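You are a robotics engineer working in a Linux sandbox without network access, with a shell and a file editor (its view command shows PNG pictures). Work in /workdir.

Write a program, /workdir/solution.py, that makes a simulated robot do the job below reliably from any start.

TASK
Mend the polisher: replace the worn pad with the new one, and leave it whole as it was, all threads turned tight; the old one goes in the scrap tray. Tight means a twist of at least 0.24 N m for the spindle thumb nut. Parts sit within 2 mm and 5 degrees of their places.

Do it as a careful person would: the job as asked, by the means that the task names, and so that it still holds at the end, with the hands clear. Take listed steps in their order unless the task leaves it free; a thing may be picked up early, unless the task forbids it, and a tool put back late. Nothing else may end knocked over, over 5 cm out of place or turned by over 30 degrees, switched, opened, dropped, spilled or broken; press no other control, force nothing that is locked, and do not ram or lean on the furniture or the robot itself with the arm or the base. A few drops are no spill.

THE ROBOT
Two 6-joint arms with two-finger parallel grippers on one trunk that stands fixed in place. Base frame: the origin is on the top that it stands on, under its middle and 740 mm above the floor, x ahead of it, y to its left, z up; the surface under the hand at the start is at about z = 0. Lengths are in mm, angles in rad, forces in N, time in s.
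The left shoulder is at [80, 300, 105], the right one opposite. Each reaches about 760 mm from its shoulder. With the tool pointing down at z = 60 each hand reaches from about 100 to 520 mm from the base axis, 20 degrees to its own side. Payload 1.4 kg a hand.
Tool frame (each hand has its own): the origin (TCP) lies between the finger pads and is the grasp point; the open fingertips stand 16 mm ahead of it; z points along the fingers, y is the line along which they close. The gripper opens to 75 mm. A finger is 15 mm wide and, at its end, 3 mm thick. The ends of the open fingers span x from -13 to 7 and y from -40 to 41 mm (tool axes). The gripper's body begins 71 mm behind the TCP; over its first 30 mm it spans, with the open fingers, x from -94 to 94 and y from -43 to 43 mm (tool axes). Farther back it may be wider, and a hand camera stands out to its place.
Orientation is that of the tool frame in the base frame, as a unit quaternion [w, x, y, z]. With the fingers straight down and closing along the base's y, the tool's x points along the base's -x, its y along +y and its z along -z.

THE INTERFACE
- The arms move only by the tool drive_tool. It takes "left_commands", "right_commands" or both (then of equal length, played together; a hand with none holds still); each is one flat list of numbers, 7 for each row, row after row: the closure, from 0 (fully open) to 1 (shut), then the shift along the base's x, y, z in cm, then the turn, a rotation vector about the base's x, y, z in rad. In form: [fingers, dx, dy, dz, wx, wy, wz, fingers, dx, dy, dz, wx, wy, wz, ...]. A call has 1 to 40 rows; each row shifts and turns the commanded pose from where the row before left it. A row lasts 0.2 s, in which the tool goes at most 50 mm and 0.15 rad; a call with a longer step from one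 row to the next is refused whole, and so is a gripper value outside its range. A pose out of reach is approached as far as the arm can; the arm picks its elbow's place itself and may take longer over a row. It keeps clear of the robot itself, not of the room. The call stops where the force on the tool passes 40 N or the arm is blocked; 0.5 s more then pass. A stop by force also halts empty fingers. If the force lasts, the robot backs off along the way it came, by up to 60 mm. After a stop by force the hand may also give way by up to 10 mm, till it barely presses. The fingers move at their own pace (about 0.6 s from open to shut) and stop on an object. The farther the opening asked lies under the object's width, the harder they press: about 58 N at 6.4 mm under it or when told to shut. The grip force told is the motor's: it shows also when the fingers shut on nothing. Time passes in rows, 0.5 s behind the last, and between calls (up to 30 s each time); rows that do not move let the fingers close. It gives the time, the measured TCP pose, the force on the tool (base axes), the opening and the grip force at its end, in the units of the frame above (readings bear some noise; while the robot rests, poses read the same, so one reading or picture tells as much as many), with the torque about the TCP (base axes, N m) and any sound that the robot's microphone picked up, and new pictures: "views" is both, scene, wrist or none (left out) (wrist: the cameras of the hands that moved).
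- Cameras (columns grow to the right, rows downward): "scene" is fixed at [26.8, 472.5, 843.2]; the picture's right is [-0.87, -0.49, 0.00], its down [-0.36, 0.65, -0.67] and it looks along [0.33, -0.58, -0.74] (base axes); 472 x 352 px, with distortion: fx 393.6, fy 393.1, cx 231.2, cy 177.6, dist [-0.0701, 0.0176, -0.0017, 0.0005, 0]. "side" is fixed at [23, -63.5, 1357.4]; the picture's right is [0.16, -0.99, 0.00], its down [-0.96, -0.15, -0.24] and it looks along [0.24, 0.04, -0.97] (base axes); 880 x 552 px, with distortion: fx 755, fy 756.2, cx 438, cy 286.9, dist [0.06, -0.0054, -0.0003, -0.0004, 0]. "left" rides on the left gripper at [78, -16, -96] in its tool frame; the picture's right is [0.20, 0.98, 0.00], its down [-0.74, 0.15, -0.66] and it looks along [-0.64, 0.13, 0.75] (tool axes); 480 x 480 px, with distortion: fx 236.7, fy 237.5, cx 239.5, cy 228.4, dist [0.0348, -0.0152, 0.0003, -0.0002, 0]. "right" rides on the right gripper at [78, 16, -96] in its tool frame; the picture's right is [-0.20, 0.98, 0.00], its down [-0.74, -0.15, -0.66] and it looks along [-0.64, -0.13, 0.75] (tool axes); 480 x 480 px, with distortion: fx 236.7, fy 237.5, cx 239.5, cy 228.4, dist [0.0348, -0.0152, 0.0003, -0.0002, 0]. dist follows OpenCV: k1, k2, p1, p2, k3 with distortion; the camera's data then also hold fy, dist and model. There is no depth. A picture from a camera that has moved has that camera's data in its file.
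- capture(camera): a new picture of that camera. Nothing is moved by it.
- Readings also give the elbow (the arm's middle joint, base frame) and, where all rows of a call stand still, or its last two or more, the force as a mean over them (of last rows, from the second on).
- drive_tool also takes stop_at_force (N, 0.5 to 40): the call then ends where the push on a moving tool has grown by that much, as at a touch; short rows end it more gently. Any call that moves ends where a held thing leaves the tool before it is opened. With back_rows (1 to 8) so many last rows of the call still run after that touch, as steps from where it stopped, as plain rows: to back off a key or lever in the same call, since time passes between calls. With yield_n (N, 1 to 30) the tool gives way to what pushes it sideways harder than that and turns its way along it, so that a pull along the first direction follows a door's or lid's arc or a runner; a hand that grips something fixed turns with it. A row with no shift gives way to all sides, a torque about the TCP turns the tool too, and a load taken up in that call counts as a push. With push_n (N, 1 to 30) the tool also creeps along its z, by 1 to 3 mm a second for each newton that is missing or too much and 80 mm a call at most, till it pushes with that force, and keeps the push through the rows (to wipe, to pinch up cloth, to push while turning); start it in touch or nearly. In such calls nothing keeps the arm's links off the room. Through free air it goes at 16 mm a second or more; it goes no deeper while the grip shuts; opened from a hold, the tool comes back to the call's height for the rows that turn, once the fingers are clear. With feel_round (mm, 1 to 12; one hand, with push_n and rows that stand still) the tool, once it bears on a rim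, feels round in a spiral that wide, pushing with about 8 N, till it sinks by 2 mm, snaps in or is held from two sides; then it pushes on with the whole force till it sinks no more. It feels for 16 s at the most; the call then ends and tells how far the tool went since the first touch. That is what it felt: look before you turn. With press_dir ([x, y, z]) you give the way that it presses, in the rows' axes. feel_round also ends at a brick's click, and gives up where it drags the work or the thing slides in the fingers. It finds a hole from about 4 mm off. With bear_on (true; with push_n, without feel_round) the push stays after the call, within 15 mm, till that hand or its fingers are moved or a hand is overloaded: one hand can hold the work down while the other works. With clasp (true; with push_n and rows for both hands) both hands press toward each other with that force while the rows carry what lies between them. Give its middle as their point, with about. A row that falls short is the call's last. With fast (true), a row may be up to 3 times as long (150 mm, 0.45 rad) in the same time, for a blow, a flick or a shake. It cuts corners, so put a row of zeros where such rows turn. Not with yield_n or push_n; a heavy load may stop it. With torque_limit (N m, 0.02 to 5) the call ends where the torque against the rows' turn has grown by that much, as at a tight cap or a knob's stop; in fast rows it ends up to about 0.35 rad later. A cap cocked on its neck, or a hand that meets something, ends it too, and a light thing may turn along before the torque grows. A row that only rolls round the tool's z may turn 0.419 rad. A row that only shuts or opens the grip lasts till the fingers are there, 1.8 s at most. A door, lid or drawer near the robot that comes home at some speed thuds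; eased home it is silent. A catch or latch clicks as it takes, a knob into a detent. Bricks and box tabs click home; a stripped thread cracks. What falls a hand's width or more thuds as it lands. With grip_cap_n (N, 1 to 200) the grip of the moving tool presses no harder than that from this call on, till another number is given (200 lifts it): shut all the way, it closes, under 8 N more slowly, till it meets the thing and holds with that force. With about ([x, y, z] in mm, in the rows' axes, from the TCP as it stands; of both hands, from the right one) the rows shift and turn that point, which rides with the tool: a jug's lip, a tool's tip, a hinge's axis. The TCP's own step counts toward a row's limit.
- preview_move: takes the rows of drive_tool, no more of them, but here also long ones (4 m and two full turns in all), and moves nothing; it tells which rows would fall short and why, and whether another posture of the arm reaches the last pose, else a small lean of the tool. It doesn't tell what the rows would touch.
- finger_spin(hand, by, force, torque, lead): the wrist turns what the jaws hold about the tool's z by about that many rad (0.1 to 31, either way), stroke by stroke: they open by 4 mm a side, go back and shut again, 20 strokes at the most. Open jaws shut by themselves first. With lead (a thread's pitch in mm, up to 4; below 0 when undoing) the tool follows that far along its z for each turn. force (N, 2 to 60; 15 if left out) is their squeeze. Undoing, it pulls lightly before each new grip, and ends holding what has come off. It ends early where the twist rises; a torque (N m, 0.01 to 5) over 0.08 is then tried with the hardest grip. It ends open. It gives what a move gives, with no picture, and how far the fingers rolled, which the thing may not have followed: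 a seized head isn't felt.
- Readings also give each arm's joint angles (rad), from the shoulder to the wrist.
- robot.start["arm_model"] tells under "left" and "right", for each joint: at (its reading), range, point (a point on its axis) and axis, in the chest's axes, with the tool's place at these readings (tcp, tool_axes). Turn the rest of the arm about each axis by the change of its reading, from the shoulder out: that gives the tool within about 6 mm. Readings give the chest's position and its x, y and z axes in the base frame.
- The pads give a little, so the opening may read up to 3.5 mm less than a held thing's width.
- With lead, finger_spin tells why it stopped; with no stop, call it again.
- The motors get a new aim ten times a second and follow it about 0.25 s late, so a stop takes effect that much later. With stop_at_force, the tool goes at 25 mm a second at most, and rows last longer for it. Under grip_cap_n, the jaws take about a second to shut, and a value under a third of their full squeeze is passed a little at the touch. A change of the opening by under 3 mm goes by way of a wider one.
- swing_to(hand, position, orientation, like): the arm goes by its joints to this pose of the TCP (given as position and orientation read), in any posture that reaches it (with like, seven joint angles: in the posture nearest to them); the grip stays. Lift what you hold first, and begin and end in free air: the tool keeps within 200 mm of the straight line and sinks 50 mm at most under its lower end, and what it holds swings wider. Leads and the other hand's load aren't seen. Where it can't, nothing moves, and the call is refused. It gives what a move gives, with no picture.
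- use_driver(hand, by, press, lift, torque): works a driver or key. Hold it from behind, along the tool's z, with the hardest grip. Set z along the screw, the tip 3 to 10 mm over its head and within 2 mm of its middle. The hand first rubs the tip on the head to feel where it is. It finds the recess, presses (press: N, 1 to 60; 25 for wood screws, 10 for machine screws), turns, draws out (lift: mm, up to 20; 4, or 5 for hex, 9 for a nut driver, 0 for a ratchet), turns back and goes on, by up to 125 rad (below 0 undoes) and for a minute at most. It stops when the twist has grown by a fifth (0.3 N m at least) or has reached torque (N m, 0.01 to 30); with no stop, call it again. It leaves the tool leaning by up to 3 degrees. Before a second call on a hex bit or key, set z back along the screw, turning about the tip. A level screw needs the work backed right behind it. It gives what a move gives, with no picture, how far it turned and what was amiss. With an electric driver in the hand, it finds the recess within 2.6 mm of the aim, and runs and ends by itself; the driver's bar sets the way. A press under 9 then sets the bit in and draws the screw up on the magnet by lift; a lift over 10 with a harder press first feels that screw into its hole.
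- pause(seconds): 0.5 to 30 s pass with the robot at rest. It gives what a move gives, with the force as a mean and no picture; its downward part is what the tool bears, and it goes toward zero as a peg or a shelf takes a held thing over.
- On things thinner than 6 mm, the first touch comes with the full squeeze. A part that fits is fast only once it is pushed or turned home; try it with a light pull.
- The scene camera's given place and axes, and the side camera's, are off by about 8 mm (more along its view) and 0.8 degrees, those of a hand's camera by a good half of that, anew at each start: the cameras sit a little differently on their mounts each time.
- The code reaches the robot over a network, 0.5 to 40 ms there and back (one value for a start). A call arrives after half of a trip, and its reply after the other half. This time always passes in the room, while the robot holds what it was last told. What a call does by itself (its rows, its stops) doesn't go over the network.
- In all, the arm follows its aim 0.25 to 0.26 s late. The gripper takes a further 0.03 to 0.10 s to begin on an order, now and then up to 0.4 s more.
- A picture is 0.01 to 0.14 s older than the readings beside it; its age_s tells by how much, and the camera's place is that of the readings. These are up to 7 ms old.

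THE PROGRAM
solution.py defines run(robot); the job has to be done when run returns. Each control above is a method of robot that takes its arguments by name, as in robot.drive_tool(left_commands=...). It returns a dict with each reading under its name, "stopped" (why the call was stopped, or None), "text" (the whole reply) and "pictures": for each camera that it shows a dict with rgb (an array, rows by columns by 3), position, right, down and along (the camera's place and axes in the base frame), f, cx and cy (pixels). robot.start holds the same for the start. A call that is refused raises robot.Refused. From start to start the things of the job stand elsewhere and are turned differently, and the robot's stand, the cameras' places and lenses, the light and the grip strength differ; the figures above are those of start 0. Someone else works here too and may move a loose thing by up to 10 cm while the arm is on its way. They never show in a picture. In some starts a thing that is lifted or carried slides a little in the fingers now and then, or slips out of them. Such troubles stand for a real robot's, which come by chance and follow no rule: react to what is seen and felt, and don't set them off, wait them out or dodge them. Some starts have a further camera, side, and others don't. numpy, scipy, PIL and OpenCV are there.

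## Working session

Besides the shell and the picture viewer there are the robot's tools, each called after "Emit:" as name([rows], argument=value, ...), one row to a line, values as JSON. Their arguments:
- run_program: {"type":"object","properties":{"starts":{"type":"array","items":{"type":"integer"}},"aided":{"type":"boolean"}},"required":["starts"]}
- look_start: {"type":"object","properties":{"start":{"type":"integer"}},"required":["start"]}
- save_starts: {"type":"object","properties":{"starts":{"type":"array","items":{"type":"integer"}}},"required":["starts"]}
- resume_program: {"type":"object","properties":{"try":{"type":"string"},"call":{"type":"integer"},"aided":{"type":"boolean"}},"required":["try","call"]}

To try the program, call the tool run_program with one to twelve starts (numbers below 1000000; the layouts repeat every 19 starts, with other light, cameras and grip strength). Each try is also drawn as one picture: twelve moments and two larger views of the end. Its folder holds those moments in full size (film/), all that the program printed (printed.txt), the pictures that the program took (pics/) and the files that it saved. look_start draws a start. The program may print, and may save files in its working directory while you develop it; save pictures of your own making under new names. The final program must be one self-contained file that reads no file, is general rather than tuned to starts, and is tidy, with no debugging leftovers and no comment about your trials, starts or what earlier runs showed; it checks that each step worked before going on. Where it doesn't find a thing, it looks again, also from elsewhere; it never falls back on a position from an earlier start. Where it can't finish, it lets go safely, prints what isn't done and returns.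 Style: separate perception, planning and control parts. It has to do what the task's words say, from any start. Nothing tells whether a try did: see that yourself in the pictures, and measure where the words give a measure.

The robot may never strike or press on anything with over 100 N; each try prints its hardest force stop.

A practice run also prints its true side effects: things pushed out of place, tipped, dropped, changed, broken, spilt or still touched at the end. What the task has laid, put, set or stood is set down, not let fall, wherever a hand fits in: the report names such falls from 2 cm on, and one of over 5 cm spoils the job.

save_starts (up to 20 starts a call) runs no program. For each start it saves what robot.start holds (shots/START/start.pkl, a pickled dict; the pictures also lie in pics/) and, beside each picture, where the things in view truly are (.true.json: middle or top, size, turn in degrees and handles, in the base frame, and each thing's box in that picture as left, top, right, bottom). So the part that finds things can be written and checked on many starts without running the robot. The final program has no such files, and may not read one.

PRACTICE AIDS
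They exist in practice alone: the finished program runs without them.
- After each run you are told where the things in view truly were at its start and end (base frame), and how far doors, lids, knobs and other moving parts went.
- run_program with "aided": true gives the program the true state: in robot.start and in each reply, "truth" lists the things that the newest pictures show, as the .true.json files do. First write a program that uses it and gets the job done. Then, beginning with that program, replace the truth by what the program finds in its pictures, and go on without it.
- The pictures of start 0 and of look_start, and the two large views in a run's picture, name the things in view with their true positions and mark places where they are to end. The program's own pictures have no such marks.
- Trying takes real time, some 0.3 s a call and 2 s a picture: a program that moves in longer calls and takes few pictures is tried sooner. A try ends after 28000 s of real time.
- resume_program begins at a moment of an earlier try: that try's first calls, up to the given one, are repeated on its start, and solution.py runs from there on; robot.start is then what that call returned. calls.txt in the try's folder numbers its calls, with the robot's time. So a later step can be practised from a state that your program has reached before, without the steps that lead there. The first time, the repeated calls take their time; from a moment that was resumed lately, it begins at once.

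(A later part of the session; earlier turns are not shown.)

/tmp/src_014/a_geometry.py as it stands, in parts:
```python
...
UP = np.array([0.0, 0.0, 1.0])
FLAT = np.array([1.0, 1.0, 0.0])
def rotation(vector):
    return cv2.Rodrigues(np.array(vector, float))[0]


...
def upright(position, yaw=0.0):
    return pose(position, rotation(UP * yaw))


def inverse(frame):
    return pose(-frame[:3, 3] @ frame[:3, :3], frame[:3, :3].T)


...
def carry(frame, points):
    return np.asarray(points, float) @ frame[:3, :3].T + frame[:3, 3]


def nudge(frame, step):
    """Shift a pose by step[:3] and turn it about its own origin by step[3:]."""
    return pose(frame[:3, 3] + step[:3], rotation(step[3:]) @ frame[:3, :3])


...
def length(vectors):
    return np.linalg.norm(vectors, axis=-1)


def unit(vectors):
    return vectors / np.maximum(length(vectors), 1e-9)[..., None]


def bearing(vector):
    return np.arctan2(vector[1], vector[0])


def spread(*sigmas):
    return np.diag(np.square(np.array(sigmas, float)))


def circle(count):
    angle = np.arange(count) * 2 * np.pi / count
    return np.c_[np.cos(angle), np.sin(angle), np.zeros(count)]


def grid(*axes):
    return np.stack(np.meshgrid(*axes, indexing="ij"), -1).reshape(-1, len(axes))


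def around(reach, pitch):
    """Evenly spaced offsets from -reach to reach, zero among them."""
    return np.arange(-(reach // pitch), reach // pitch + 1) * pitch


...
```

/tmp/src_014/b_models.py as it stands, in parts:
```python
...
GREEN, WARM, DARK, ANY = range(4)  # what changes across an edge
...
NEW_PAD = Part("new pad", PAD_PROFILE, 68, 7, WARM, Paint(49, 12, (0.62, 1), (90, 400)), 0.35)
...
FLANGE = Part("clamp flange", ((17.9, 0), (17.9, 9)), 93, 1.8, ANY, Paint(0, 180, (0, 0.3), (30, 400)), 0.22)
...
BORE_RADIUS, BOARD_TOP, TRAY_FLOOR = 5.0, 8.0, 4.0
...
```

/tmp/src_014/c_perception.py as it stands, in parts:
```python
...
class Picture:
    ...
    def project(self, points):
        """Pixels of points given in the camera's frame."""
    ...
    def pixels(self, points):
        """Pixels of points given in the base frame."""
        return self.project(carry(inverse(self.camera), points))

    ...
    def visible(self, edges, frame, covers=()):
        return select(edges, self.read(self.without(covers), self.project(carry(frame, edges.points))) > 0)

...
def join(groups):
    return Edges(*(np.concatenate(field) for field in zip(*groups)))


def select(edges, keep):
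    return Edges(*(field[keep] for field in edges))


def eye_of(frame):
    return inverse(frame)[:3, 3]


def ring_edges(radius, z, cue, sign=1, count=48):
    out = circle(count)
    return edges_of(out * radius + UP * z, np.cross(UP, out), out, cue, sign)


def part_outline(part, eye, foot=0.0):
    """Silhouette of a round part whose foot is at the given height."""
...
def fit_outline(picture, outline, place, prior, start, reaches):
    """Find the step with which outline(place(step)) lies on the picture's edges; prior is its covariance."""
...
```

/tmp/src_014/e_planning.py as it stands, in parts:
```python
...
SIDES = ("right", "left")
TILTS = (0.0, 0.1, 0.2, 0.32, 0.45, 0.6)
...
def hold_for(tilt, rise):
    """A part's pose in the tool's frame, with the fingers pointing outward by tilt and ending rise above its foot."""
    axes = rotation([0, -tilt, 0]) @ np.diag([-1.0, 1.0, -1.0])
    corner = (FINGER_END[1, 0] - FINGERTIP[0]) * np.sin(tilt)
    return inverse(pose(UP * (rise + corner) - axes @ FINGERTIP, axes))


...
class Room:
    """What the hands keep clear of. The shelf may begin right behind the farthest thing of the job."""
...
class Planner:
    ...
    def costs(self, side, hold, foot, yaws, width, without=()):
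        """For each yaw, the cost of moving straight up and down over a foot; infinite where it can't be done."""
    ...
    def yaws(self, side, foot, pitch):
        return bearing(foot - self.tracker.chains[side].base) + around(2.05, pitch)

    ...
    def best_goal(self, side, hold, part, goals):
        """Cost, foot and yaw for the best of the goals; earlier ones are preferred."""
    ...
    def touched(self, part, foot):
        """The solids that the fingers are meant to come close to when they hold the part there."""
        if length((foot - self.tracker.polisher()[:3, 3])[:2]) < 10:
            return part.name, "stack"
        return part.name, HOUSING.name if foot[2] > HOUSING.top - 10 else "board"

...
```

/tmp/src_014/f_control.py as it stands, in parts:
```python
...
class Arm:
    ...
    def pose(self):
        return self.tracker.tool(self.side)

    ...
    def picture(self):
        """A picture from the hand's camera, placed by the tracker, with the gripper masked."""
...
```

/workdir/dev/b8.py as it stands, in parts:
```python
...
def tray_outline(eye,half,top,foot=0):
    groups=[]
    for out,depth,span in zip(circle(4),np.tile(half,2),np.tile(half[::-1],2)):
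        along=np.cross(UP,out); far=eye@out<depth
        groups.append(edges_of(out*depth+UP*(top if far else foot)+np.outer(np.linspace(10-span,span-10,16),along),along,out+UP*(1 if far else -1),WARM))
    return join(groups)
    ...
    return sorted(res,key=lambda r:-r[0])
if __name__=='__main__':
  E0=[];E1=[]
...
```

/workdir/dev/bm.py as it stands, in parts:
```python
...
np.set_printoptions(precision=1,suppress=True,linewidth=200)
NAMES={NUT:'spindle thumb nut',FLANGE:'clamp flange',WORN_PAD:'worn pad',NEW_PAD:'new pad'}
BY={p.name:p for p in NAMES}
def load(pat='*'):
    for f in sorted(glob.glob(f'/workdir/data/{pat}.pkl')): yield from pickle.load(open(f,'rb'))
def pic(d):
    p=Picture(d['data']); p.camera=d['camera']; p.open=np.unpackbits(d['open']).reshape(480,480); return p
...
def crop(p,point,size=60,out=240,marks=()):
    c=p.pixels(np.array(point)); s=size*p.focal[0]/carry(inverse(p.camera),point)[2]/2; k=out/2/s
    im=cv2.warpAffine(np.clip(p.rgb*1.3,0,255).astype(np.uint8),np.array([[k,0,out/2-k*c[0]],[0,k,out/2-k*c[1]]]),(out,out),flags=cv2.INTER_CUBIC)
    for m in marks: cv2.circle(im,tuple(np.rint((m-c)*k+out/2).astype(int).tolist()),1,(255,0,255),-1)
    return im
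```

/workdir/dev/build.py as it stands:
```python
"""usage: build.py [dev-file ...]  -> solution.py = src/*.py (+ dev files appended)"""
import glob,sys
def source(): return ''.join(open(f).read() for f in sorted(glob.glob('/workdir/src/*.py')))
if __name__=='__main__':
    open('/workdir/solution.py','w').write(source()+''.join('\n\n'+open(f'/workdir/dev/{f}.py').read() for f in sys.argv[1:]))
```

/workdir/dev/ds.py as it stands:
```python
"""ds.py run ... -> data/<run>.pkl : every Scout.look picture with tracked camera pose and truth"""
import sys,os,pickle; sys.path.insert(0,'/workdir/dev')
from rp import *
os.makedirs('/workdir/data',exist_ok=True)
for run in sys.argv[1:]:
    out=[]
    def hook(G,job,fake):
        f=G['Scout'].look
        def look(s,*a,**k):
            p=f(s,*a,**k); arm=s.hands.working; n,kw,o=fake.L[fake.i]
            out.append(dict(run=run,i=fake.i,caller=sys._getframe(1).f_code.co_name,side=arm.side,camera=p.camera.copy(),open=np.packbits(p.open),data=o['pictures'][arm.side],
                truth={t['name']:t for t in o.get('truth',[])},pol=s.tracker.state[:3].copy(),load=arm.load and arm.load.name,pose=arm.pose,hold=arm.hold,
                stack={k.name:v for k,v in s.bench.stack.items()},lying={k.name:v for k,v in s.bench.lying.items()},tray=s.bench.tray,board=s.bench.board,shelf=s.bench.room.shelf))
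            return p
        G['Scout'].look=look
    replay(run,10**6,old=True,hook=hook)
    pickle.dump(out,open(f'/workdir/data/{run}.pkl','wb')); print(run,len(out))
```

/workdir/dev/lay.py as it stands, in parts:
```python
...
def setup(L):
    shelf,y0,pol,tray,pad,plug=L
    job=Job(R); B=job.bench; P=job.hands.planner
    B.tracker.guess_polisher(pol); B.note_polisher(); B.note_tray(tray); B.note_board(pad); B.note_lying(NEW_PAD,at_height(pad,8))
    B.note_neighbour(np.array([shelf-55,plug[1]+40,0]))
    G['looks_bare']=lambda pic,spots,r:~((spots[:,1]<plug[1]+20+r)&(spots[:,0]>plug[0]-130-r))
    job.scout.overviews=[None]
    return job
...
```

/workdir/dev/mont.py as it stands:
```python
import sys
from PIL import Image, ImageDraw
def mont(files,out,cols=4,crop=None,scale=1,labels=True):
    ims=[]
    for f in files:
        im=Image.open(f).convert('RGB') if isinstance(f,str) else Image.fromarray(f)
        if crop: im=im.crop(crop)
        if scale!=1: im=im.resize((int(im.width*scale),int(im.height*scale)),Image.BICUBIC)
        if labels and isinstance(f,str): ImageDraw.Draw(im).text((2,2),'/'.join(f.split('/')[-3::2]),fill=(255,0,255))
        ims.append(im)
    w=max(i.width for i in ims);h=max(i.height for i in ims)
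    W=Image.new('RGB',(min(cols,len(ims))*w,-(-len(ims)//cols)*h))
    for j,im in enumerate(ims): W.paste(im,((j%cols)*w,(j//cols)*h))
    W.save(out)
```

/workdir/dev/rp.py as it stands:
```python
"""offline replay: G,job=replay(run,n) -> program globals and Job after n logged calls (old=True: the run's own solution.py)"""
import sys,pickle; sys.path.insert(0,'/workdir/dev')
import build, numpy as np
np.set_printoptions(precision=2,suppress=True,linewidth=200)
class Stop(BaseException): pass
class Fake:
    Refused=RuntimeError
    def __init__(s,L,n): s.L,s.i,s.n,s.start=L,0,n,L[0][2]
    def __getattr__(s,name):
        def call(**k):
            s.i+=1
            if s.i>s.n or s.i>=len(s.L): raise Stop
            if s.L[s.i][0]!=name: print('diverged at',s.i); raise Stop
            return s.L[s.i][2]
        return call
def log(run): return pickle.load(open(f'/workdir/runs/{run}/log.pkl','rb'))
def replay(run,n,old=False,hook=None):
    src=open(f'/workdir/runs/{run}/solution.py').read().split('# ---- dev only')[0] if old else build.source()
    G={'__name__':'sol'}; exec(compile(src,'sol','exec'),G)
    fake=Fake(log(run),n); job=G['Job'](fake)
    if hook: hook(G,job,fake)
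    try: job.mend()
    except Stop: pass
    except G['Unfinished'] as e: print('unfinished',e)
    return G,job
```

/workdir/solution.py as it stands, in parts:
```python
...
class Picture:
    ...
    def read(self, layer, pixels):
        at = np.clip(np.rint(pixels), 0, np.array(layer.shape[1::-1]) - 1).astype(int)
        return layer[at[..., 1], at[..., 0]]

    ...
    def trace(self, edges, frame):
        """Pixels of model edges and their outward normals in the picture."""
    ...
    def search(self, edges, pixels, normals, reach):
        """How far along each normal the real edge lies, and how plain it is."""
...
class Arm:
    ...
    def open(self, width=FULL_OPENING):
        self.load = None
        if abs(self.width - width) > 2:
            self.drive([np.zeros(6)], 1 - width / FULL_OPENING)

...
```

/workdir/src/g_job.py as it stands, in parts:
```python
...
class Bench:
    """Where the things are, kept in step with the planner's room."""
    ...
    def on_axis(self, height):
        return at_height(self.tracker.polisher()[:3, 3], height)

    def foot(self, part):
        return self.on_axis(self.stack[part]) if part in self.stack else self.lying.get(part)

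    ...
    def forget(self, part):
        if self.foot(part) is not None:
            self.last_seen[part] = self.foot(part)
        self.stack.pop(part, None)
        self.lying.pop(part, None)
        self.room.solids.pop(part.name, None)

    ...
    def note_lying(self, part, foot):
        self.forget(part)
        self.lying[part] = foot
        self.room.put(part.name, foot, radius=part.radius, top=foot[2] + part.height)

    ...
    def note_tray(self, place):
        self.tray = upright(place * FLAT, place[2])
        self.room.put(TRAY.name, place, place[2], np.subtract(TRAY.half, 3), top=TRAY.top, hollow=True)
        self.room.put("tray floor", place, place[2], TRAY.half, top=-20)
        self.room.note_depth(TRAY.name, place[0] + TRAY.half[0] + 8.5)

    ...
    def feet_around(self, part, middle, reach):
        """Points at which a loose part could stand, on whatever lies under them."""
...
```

```bash
cd /workdir; grep note_tray runs/015_start7/trace.txt; cat > /tmp/q.py <<'E'
import sys; sys.path.insert(0,'/workdir/dev')
from lay import *
job=setup((445,-100,np.array([294.2,-137.3,-.09]),np.array([365.,70,0]),np.array([257.,-282,0]),np.array([280,-390,0])))
B=job.bench;P=job.hands.planner
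B.stack={NEW_PAD:68}; B.forget(NEW_PAD); B.stack={NEW_PAD:68}
np.set_printoptions(precision=1)
for tx in (375,368):
  B.note_tray(np.array([tx,70,0.])); B.note_lying(FLANGE,np.array([286.6,60.6,0]))
  for side in SIDES:
    for tilt in TILTS:
        h=hold_for(tilt,1.8); ys=P.yaws(side,B.foot(FLANGE),.2)
        c=P.costs(side,h,B.foot(FLANGE),ys,58,P.touched(FLANGE,B.foot(FLANGE)))
        print(tx,side,tilt,round(c.min(),2),round(ys[c.argmin()],1),round(P.best_goal(side,h,FLANGE,[B.on_axis(93)])[0],2))
E
python /tmp/q.py
```

```text
   note_tray [373.1  62.1   0. ] -> None 
   note_tray [361.4  77.1   0. ] -> None 
   note_tray [360.   75.5   0. ] -> None 
375 right 0.0 inf -1.0 0.22
375 right 0.1 inf -1.0 0.0
375 right 0.2 2.45 0.4 0.0
375 right 0.32 0.48 0.0 0.0
375 right 0.45 0.18 0.0 0.0
375 right 0.6 0.16 0.0 0.0
375 left 0.0 0.69 -2.8 inf
375 left 0.1 0.71 -0.0 inf
375 left 0.2 0.46 -0.0 inf
375 left 0.32 0.28 -0.0 inf
375 left 0.45 0.16 -0.0 0.0
375 left 0.6 0.13 -0.0 0.0
368 right 0.0 inf -1.0 0.26
368 right 0.1 inf -1.0 0.0
368 right 0.2 12.58 0.6 0.0
368 right 0.32 1.09 0.0 0.0
368 right 0.45 0.58 0.0 0.0
368 right 0.6 0.3 0.0 0.0
368 left 0.0 1.4 -2.8 inf
368 left 0.1 1.66 -0.0 inf
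368 left 0.2 1.26 -0.0 inf
368 left 0.32 0.9 -0.0 inf
368 left 0.45 0.56 -0.0 0.0
368 left 0.6 0.28 -0.0 0.0
```

```bash
cd /workdir; cat > /tmp/q.py <<'E'
import sys; sys.path.insert(0,'/workdir/dev')
from b8 import *
ims=[]
for pat,idx in (('012_start2',(138,170)),('012_start4',(137,169)),('012_start7',(136,147)),('012_start5',(123,125,126,127,128,129,130,131))):
  for d in load(pat):
    if d['i'] not in idx: continue
    t,pol=d['truth'].get('scrap tray'),d['truth'].get('spindle polisher')
    yaw=(d['pol'][2]-np.radians(pol['yaw'])+np.pi/4)%(np.pi/2)-np.pi/4
    c=carry(upright(d['pol']*FLAT,yaw),(np.array(t['centre'])-pol['centre'])*FLAT)
    p=pic(d); F=upright(c,np.radians(t['yaw'])+yaw); fr=inverse(p.camera)@F
    e=tray_outline(eye_of(fr),(60,55),30)
    ims.append(crop(p,c+UP*15,190,400,p.project(carry(fr,e.points))))
print(t)
mont(ims[:8],'/tmp/m.png',cols=4,scale=1)
E
python /tmp/q.py
```

```text
{'name': 'scrap tray', 'centre': [415.0, 160.0, 15.0], 'size': [120.0, 110.0, 30.0], 'yaw': -90.0, 'tilt': 0, 'foot_top_z': [0.0, 30.0]}
```

View /tmp/m.png

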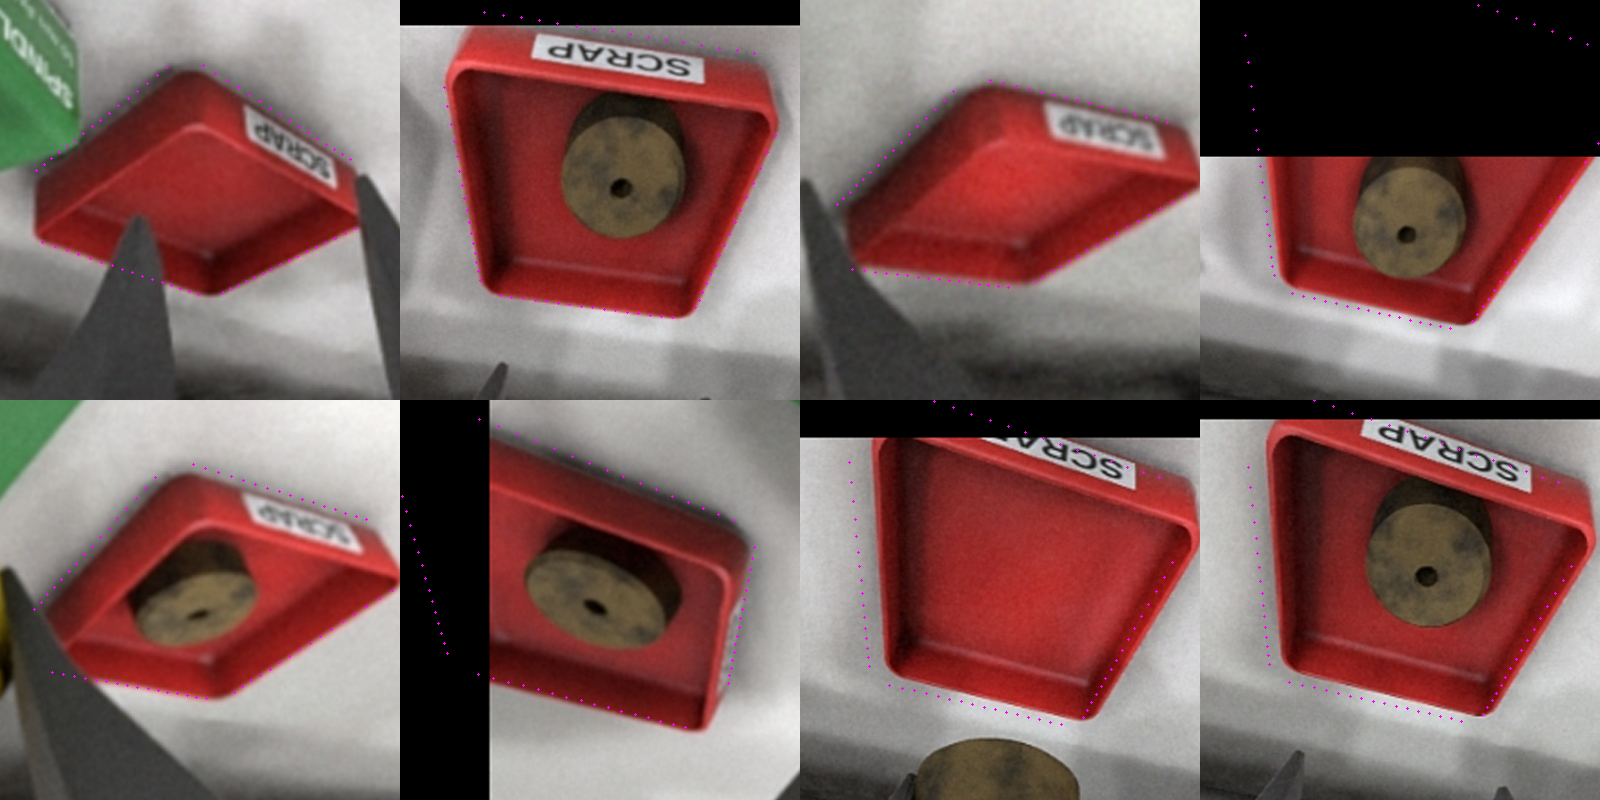

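```bash
cd /workdir; cat > dev/ds2.py <<'E'
"""ds2.py run ... -> data/<run>.pkl : like ds.py, but replays the run's whole solution.py (with dev parts)"""
import sys,os,pickle; sys.path.insert(0,'/workdir/dev')
from rp import *
os.makedirs('/tmp/w',exist_ok=True); os.chdir('/tmp/w')
for run in sys.argv[1:]:
    out=[]; G={'__name__':'sol'}; exec(compile(open(f'/workdir/runs/{run}/solution.py').read(),'sol','exec'),G)
    fake=Fake(log(run),10**6); f=G['Scout'].look
    def look(s,*a,**k):
        p=f(s,*a,**k); arm=s.hands.working; n,kw,o=fake.L[fake.i]
        out.append(dict(run=run,i=fake.i,caller=sys._getframe(1).f_code.co_name,side=arm.side,camera=p.camera.copy(),open=np.packbits(p.open),data=o['pictures'][arm.side],
            truth={t['name']:t for t in o.get('truth',[])},pol=s.tracker.state[:3].copy(),load=arm.load and arm.load.name,pose=arm.pose,hold=arm.hold,
            stack={k.name:v for k,v in s.bench.stack.items()},lying={k.name:v for k,v in s.bench.lying.items()},tray=s.bench.tray,board=s.bench.board,shelf=s.bench.room.shelf,
            last={k.name:v for k,v in s.bench.last_seen.items()}))
        return p
    G['Scout'].look=look
    try: G['run'](fake)
    except Stop: pass
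    pickle.dump(out,open(f'/workdir/data/{run}.pkl','wb')); print(run,len(out))
E
(python dev/ds2.py 015_start1 015_start8 015_start6 015_start0 015_start2 015_start7 | grep ^015 & python dev/ds2.py 015_start9 015_start11 015_start3 015_start4 015_start5 015_start10 | grep ^015; wait)
python - <<'E'
import glob,re,numpy as np
z=[]
for f in glob.glob('/workdir/runs/01[234]*/trace.txt'):
    for l in open(f):
        m=re.search(r'settle \[(.*?)\].*miss \[(.*?)\]',l)
        if m: z.append((float(m[1].split()[2]),*map(float,m[2].split()[:3])))
z=np.array(z); print(len(z),np.percentile(z[:,3],[0,.1,1,10,50,90,99,100]),np.percentile(np.hypot(z[:,1],z[:,2]),[50,90,99,100]))
print(z[np.argsort(z[:,3])[:8]])
E
```

```text
015_start1 50
015_start8 22
015_start6 32
015_start0 88
015_start2 65
015_start7 63
015_start9 48
015_start11 36
015_start3 56
015_start4 74
015_start5 63
015_start10 67
1575 [-4.1    -3.8852 -3.     -1.6    -0.4     1.      2.3     3.8   ] [0.78102497 1.62788206 2.79314027 4.5177428 ]
[[62.6  0.1  0.1 -4.1]
 [42.6  1.4 -1.3 -4. ]
 [34.5 -0.4 -0.4 -3.8]
 [33.2 -0.3 -0.2 -3.6]
 [42.3  0.3 -0.1 -3.5]
 [36.7  0.2 -0.9 -3.4]
 [93.7 -1.   0.4 -3.3]
 [42.1  1.6 -0.3 -3.3]]
```

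```bash
cd /workdir; cat > dev/b9.py <<'E'
"""tilted-part search on the picture set"""
import sys,time; sys.path.insert(0,'/workdir/dev')
from bm import *
def fake_bench(d):
    class T:
        state=d['pol']
        def polisher(s): return upright(d['pol']*FLAT,d['pol'][2])
    class P: tracker=T(); room=Room({})
    b=Bench(P); b.room.depths['x']=d['shelf']; b.tray=d['tray']; b.board=d['board']
    b.stack={BY[k]:v for k,v in d['stack'].items() if k!='clamp flange'}; b.lying={BY[k]:v for k,v in d['lying'].items() if k!='clamp flange'}
    return b
def centre_of(d,part):
    t,pol=d['truth'].get(NAMES[part]),d['truth'].get('spindle polisher')
    if t is None or pol is None: return None,None
    yaw=(d['pol'][2]-np.radians(pol['yaw'])+np.pi/4)%(np.pi/2)-np.pi/4
    return carry(upright(d['pol']*FLAT,yaw),np.array(t['centre'])-np.array(pol['centre'])*FLAT),t['tilt']
def leaning_scores(picture, part, middles, axes):
    eye=(picture.camera[:3,3]-middles)@axes
    rings=[middles[:,None]+(circle(16)*part.radius+UP*z*part.height/2)@axes.T for z in (1,-1)]
    front,back=(picture.pixels(r) for r in rings)
    def edge(px):
        tangent=unit(np.roll(px,1,1)-np.roll(px,-1,1))@[1,1j]
        return -(picture.read(picture.grain,px)*np.conj(tangent)**2).real*picture.read(picture.open,px)
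    near=eye@circle(16).T>part.radius
    return (edge(front).sum(1)+(edge(back)*near).sum(1))/(16+near.sum(1))*(unit(eye)[:,2]>0.2)
def fit_leaning(picture,part,frame):
    def outline(seen):
        e=eye_of(seen); rim=ring_edges(part.radius,part.height,ANY)
        return picture.visible(join([part_outline(part,e),ring_edges(BORE_RADIUS,part.height,ANY,count=16),select(rim,rim.outwards@unit(e*FLAT)>0.3)]),seen)
    seen=inverse(picture.camera)@frame
    fit=fit_outline(picture,outline,lambda s:seen@nudge(np.eye(4),s),spread(3,3,3,.2,.2,.001),np.zeros(6),(4,3,2,2))
    return frame@nudge(np.eye(4),fit.step),fit.share
def find_leaning(picture,part,supports,n=6):
    c=[]
    for tilt in (1.05,np.pi/2):
        mids=supports+UP*(part.radius*np.sin(tilt)+part.height/2*np.cos(tilt))
        mids=mids[picture.read(picture.open,picture.pixels(mids))>0]
        if not len(mids): continue
        for az in np.arange(24)*np.pi/12:
            axes=rotation(UP*az)@rotation([0,tilt,0]); s=leaning_scores(picture,part,mids,axes)
            c.append((s.max(),pose(mids[s.argmax()]-axes[:,2]*part.height/2,axes)))
    out=[]
    for s,f in sorted(c,key=lambda x:-x[0])[:n]:
        F,share=fit_leaning(picture,part,f); out.append((s*share,s,share,F))
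    return max(out,key=lambda x:x[0],default=(0,0,0,np.eye(4)))
def supports(b,part,mid,reach):
    top=max([NEW_PAD.seat]+[h+p.height for p,h in b.stack.items()])
    ring=grid(around(22,2),around(22,2),[0]); ring=ring[(length(ring)>8)&(length(ring)<22)]
    return np.vstack([b.feet_around(part,mid,reach),b.on_axis(top)+ring])
if __name__=='__main__':
  ims=[]
  for pat,i0 in (('015_start1',228),('015_start8',99),('015_start9',247),('015_start11',193)):
    for d in load(pat):
        if d['i']<i0: continue
        p=pic(d); b=fake_bench(d); c,tilt=centre_of(d,FLANGE); t0=time.time()
        m,s,sh,F=find_leaning(p,FLANGE,supports(b,FLANGE,d['last']['clamp flange'],160))
        mid=carry(F,UP*4.5)
        print(pat[4:],d['i'],f'{m:.2f} {s:.2f} {sh:.2f}',None if c is None else mid-c,round(np.degrees(np.arccos(F[2,2]))),round(np.degrees(bearing(F[:,2]))),'true',tilt,f'{time.time()-t0:.1f}s',flush=True)
        if c is not None:
            fr=inverse(p.camera)@F; ims.append(crop(p,c,70,130,p.project(carry(fr,part_outline(FLANGE,eye_of(fr)).points))[::2]))
  mont(ims,'/tmp/m.png',cols=12,scale=1)
E
python dev/b9.py
```

```text
start1 231 0.32 0.62 0.51 [ 28.3 -30.4  41.7] 41 124 true 90 2.9s
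start1 233 0.52 0.69 0.75 [-0.4  1.1 -0. ] 89 137 true 90 2.8s
start1 235 0.31 0.56 0.54 [105.3 -56.4 -52.4] 96 177 true 90 3.1s
start1 237 0.20 0.45 0.44 [117.2  77.3 -49. ] 68 -4 true 90 0.6s
start1 239 0.24 0.59 0.41 [147.7  44.  -51.5] 94 87 true 90 1.3s
start1 241 0.51 0.67 0.76 [-0.4  0.5  0.3] 91 139 true 90 3.2s
start1 243 0.23 0.51 0.46 [109.7 -63.7 -51.8] 63 9 true 90 1.8s
start1 246 0.31 0.70 0.44 [  5.9  28.3 -48.6] 64 172 true 90 2.9s
start1 248 0.50 0.66 0.76 [-0.7  1.6 -0.1] 91 -41 true 90 2.9s
start1 250 0.29 0.56 0.51 [166.9  39.2 -49.9] 51 134 true 90 3.3s
start1 252 0.02 0.08 0.18 [ 102.7 -108.   -50.6] 60 175 true 90 0.4s
start1 254 0.23 0.40 0.57 [119.5  87.5 -47.9] 91 -164 true 90 1.4s
start1 256 0.35 0.61 0.58 [ 74.1  46.5 -51.3] 58 -116 true 90 3.6s
start1 258 0.52 0.62 0.83 [-0.8  2.1 -0.9] 90 -42 true 90 2.1s
start8 102 0.31 0.55 0.56 [ 73.5 141.6 -93.1] 86 175 true 59 3.1s
start8 104 0.52 0.55 0.96 [ 73.7 163.3 -94.4] 78 -1 true 59 3.1s
start8 106 0.35 0.65 0.53 [122.4  90.4 -93. ] 63 101 true 59 3.1s
start8 108 0.23 0.46 0.49 [169.   88.7 -91.3] 57 180 true 59 1.1s
start8 110 0.34 0.63 0.53 [159.3  81.2 -92.6] 62 113 true 59 1.2s
start8 112 0.29 0.54 0.54 [ 19.6  65.3 -93.1] 58 -34 true 59 3.3s
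start8 114 0.38 0.54 0.70 [ 79.3 166.7 -92.8] 66 0 true 59 1.6s
start8 117 0.57 0.70 0.82 [ 0.4 -0.9  0. ] 59 24 true 59 2.7s
start8 119 0.53 0.55 0.95 [142.7  91.4 -91.2] 94 -91 true 59 3.0s
start8 121 0.62 0.75 0.82 [0.4 0.3 1. ] 61 23 true 59 2.6s
start8 123 0.20 0.45 0.44 [ 83.2 151.7 -87.4] 89 176 true 59 0.5s
start8 125 0.24 0.49 0.49 [ 56.9 -12.9 -91.4] 90 16 true 59 1.2s
start8 127 0.35 0.56 0.63 [ 75.6 121.5 -93.2] 66 22 true 59 3.5s
start8 129 0.52 0.62 0.84 [0.1 0.1 1. ] 59 23 true 59 3.0s
start9 251 0.27 0.53 0.51 [ -2.2 -26.2   1. ] 56 -148 true 122 2.6s
start9 253 0.32 0.66 0.49 [ -0.1  52.7 -93.2] 62 -34 true 122 2.7s
start9 255 0.51 0.62 0.83 [ 1.  -0.4  0.3] 58 85 true 122 2.9s
start9 257 0.23 0.45 0.52 [ 23.  -76.5 -91.6] 93 -75 true 122 1.1s
start9 259 0.32 0.65 0.49 [  7.4  70.3 -90.3] 51 -82 true 122 2.0s
start9 261 0.38 0.65 0.58 [ 62.5 111.9 -93.9] 61 -122 true 122 4.5s
start9 263 0.28 0.60 0.47 [ 61.4  49.7 -90.5] 47 -138 true 122 2.8s
start9 266 0.54 0.72 0.74 [ 0.7 -0.4  0.7] 59 85 true 122 3.5s
start9 268 0.58 0.71 0.81 [ 1.2 -0.3  0.2] 58 84 true 122 3.3s
start9 270 0.69 0.82 0.84 [ 0.6 -0.1  1.5] 57 87 true 122 3.3s
start9 272 0.22 0.46 0.48 [ 17.   54.1 -92. ] 92 86 true 122 1.3s
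start9 274 0.61 0.72 0.86 [ 0.6 -0.2  1.1] 63 86 true 122 2.2s
start9 276 0.39 0.70 0.55 [ -59.1 -135.5  -92. ] 60 100 true 122 4.2s
start9 278 0.67 0.83 0.81 [ 0.5 -0.4  0.7] 60 86 true 122 3.2s
start11 196 0.23 0.58 0.39 [207.   42.    0.7] 90 173 true 90 3.3s
start11 198 0.32 0.65 0.49 [236.8 162.1  -0.6] 63 101 true 90 3.3s
start11 200 0.45 0.78 0.58 [1.2 0.3 1. ] 63 38 true 90 3.4s
start11 202 0.38 0.55 0.69 [204.  159.    0.4] 101 87 true 90 1.3s
start11 204 0.29 0.44 0.66 [213.2 116.7   1.3] 71 9 true 90 1.9s
start11 206 0.32 0.64 0.49 [3.7 0.6 1.1] 59 47 true 90 3.7s
start11 208 0.31 0.46 0.67 [172.3 -72.4   7.2] 72 8 true 90 1.3s
start11 211 0.30 0.57 0.52 [176.4 218.5   8.8] 99 -176 true 90 3.1s
start11 213 0.41 0.64 0.64 [219.   68.7   1.7] 69 7 true 90 3.5s
start11 215 0.30 0.58 0.51 [202.5  93.1   0.3] 68 116 true 90 3.6s
start11 217 0.04 0.18 0.25 [294.3  42.2  -0.7] 60 -116 true 90 0.3s
start11 219 0.18 0.46 0.39 [251.8 170.8   2.9] 79 -115 true 90 1.9s
start11 221 0.42 0.57 0.74 [263.  167.6   1.8] 59 -122 true 90 4.2s
start11 223 0.30 0.57 0.53 [175.1 142.4   0.8] 51 -115 true 90 4.3s
```

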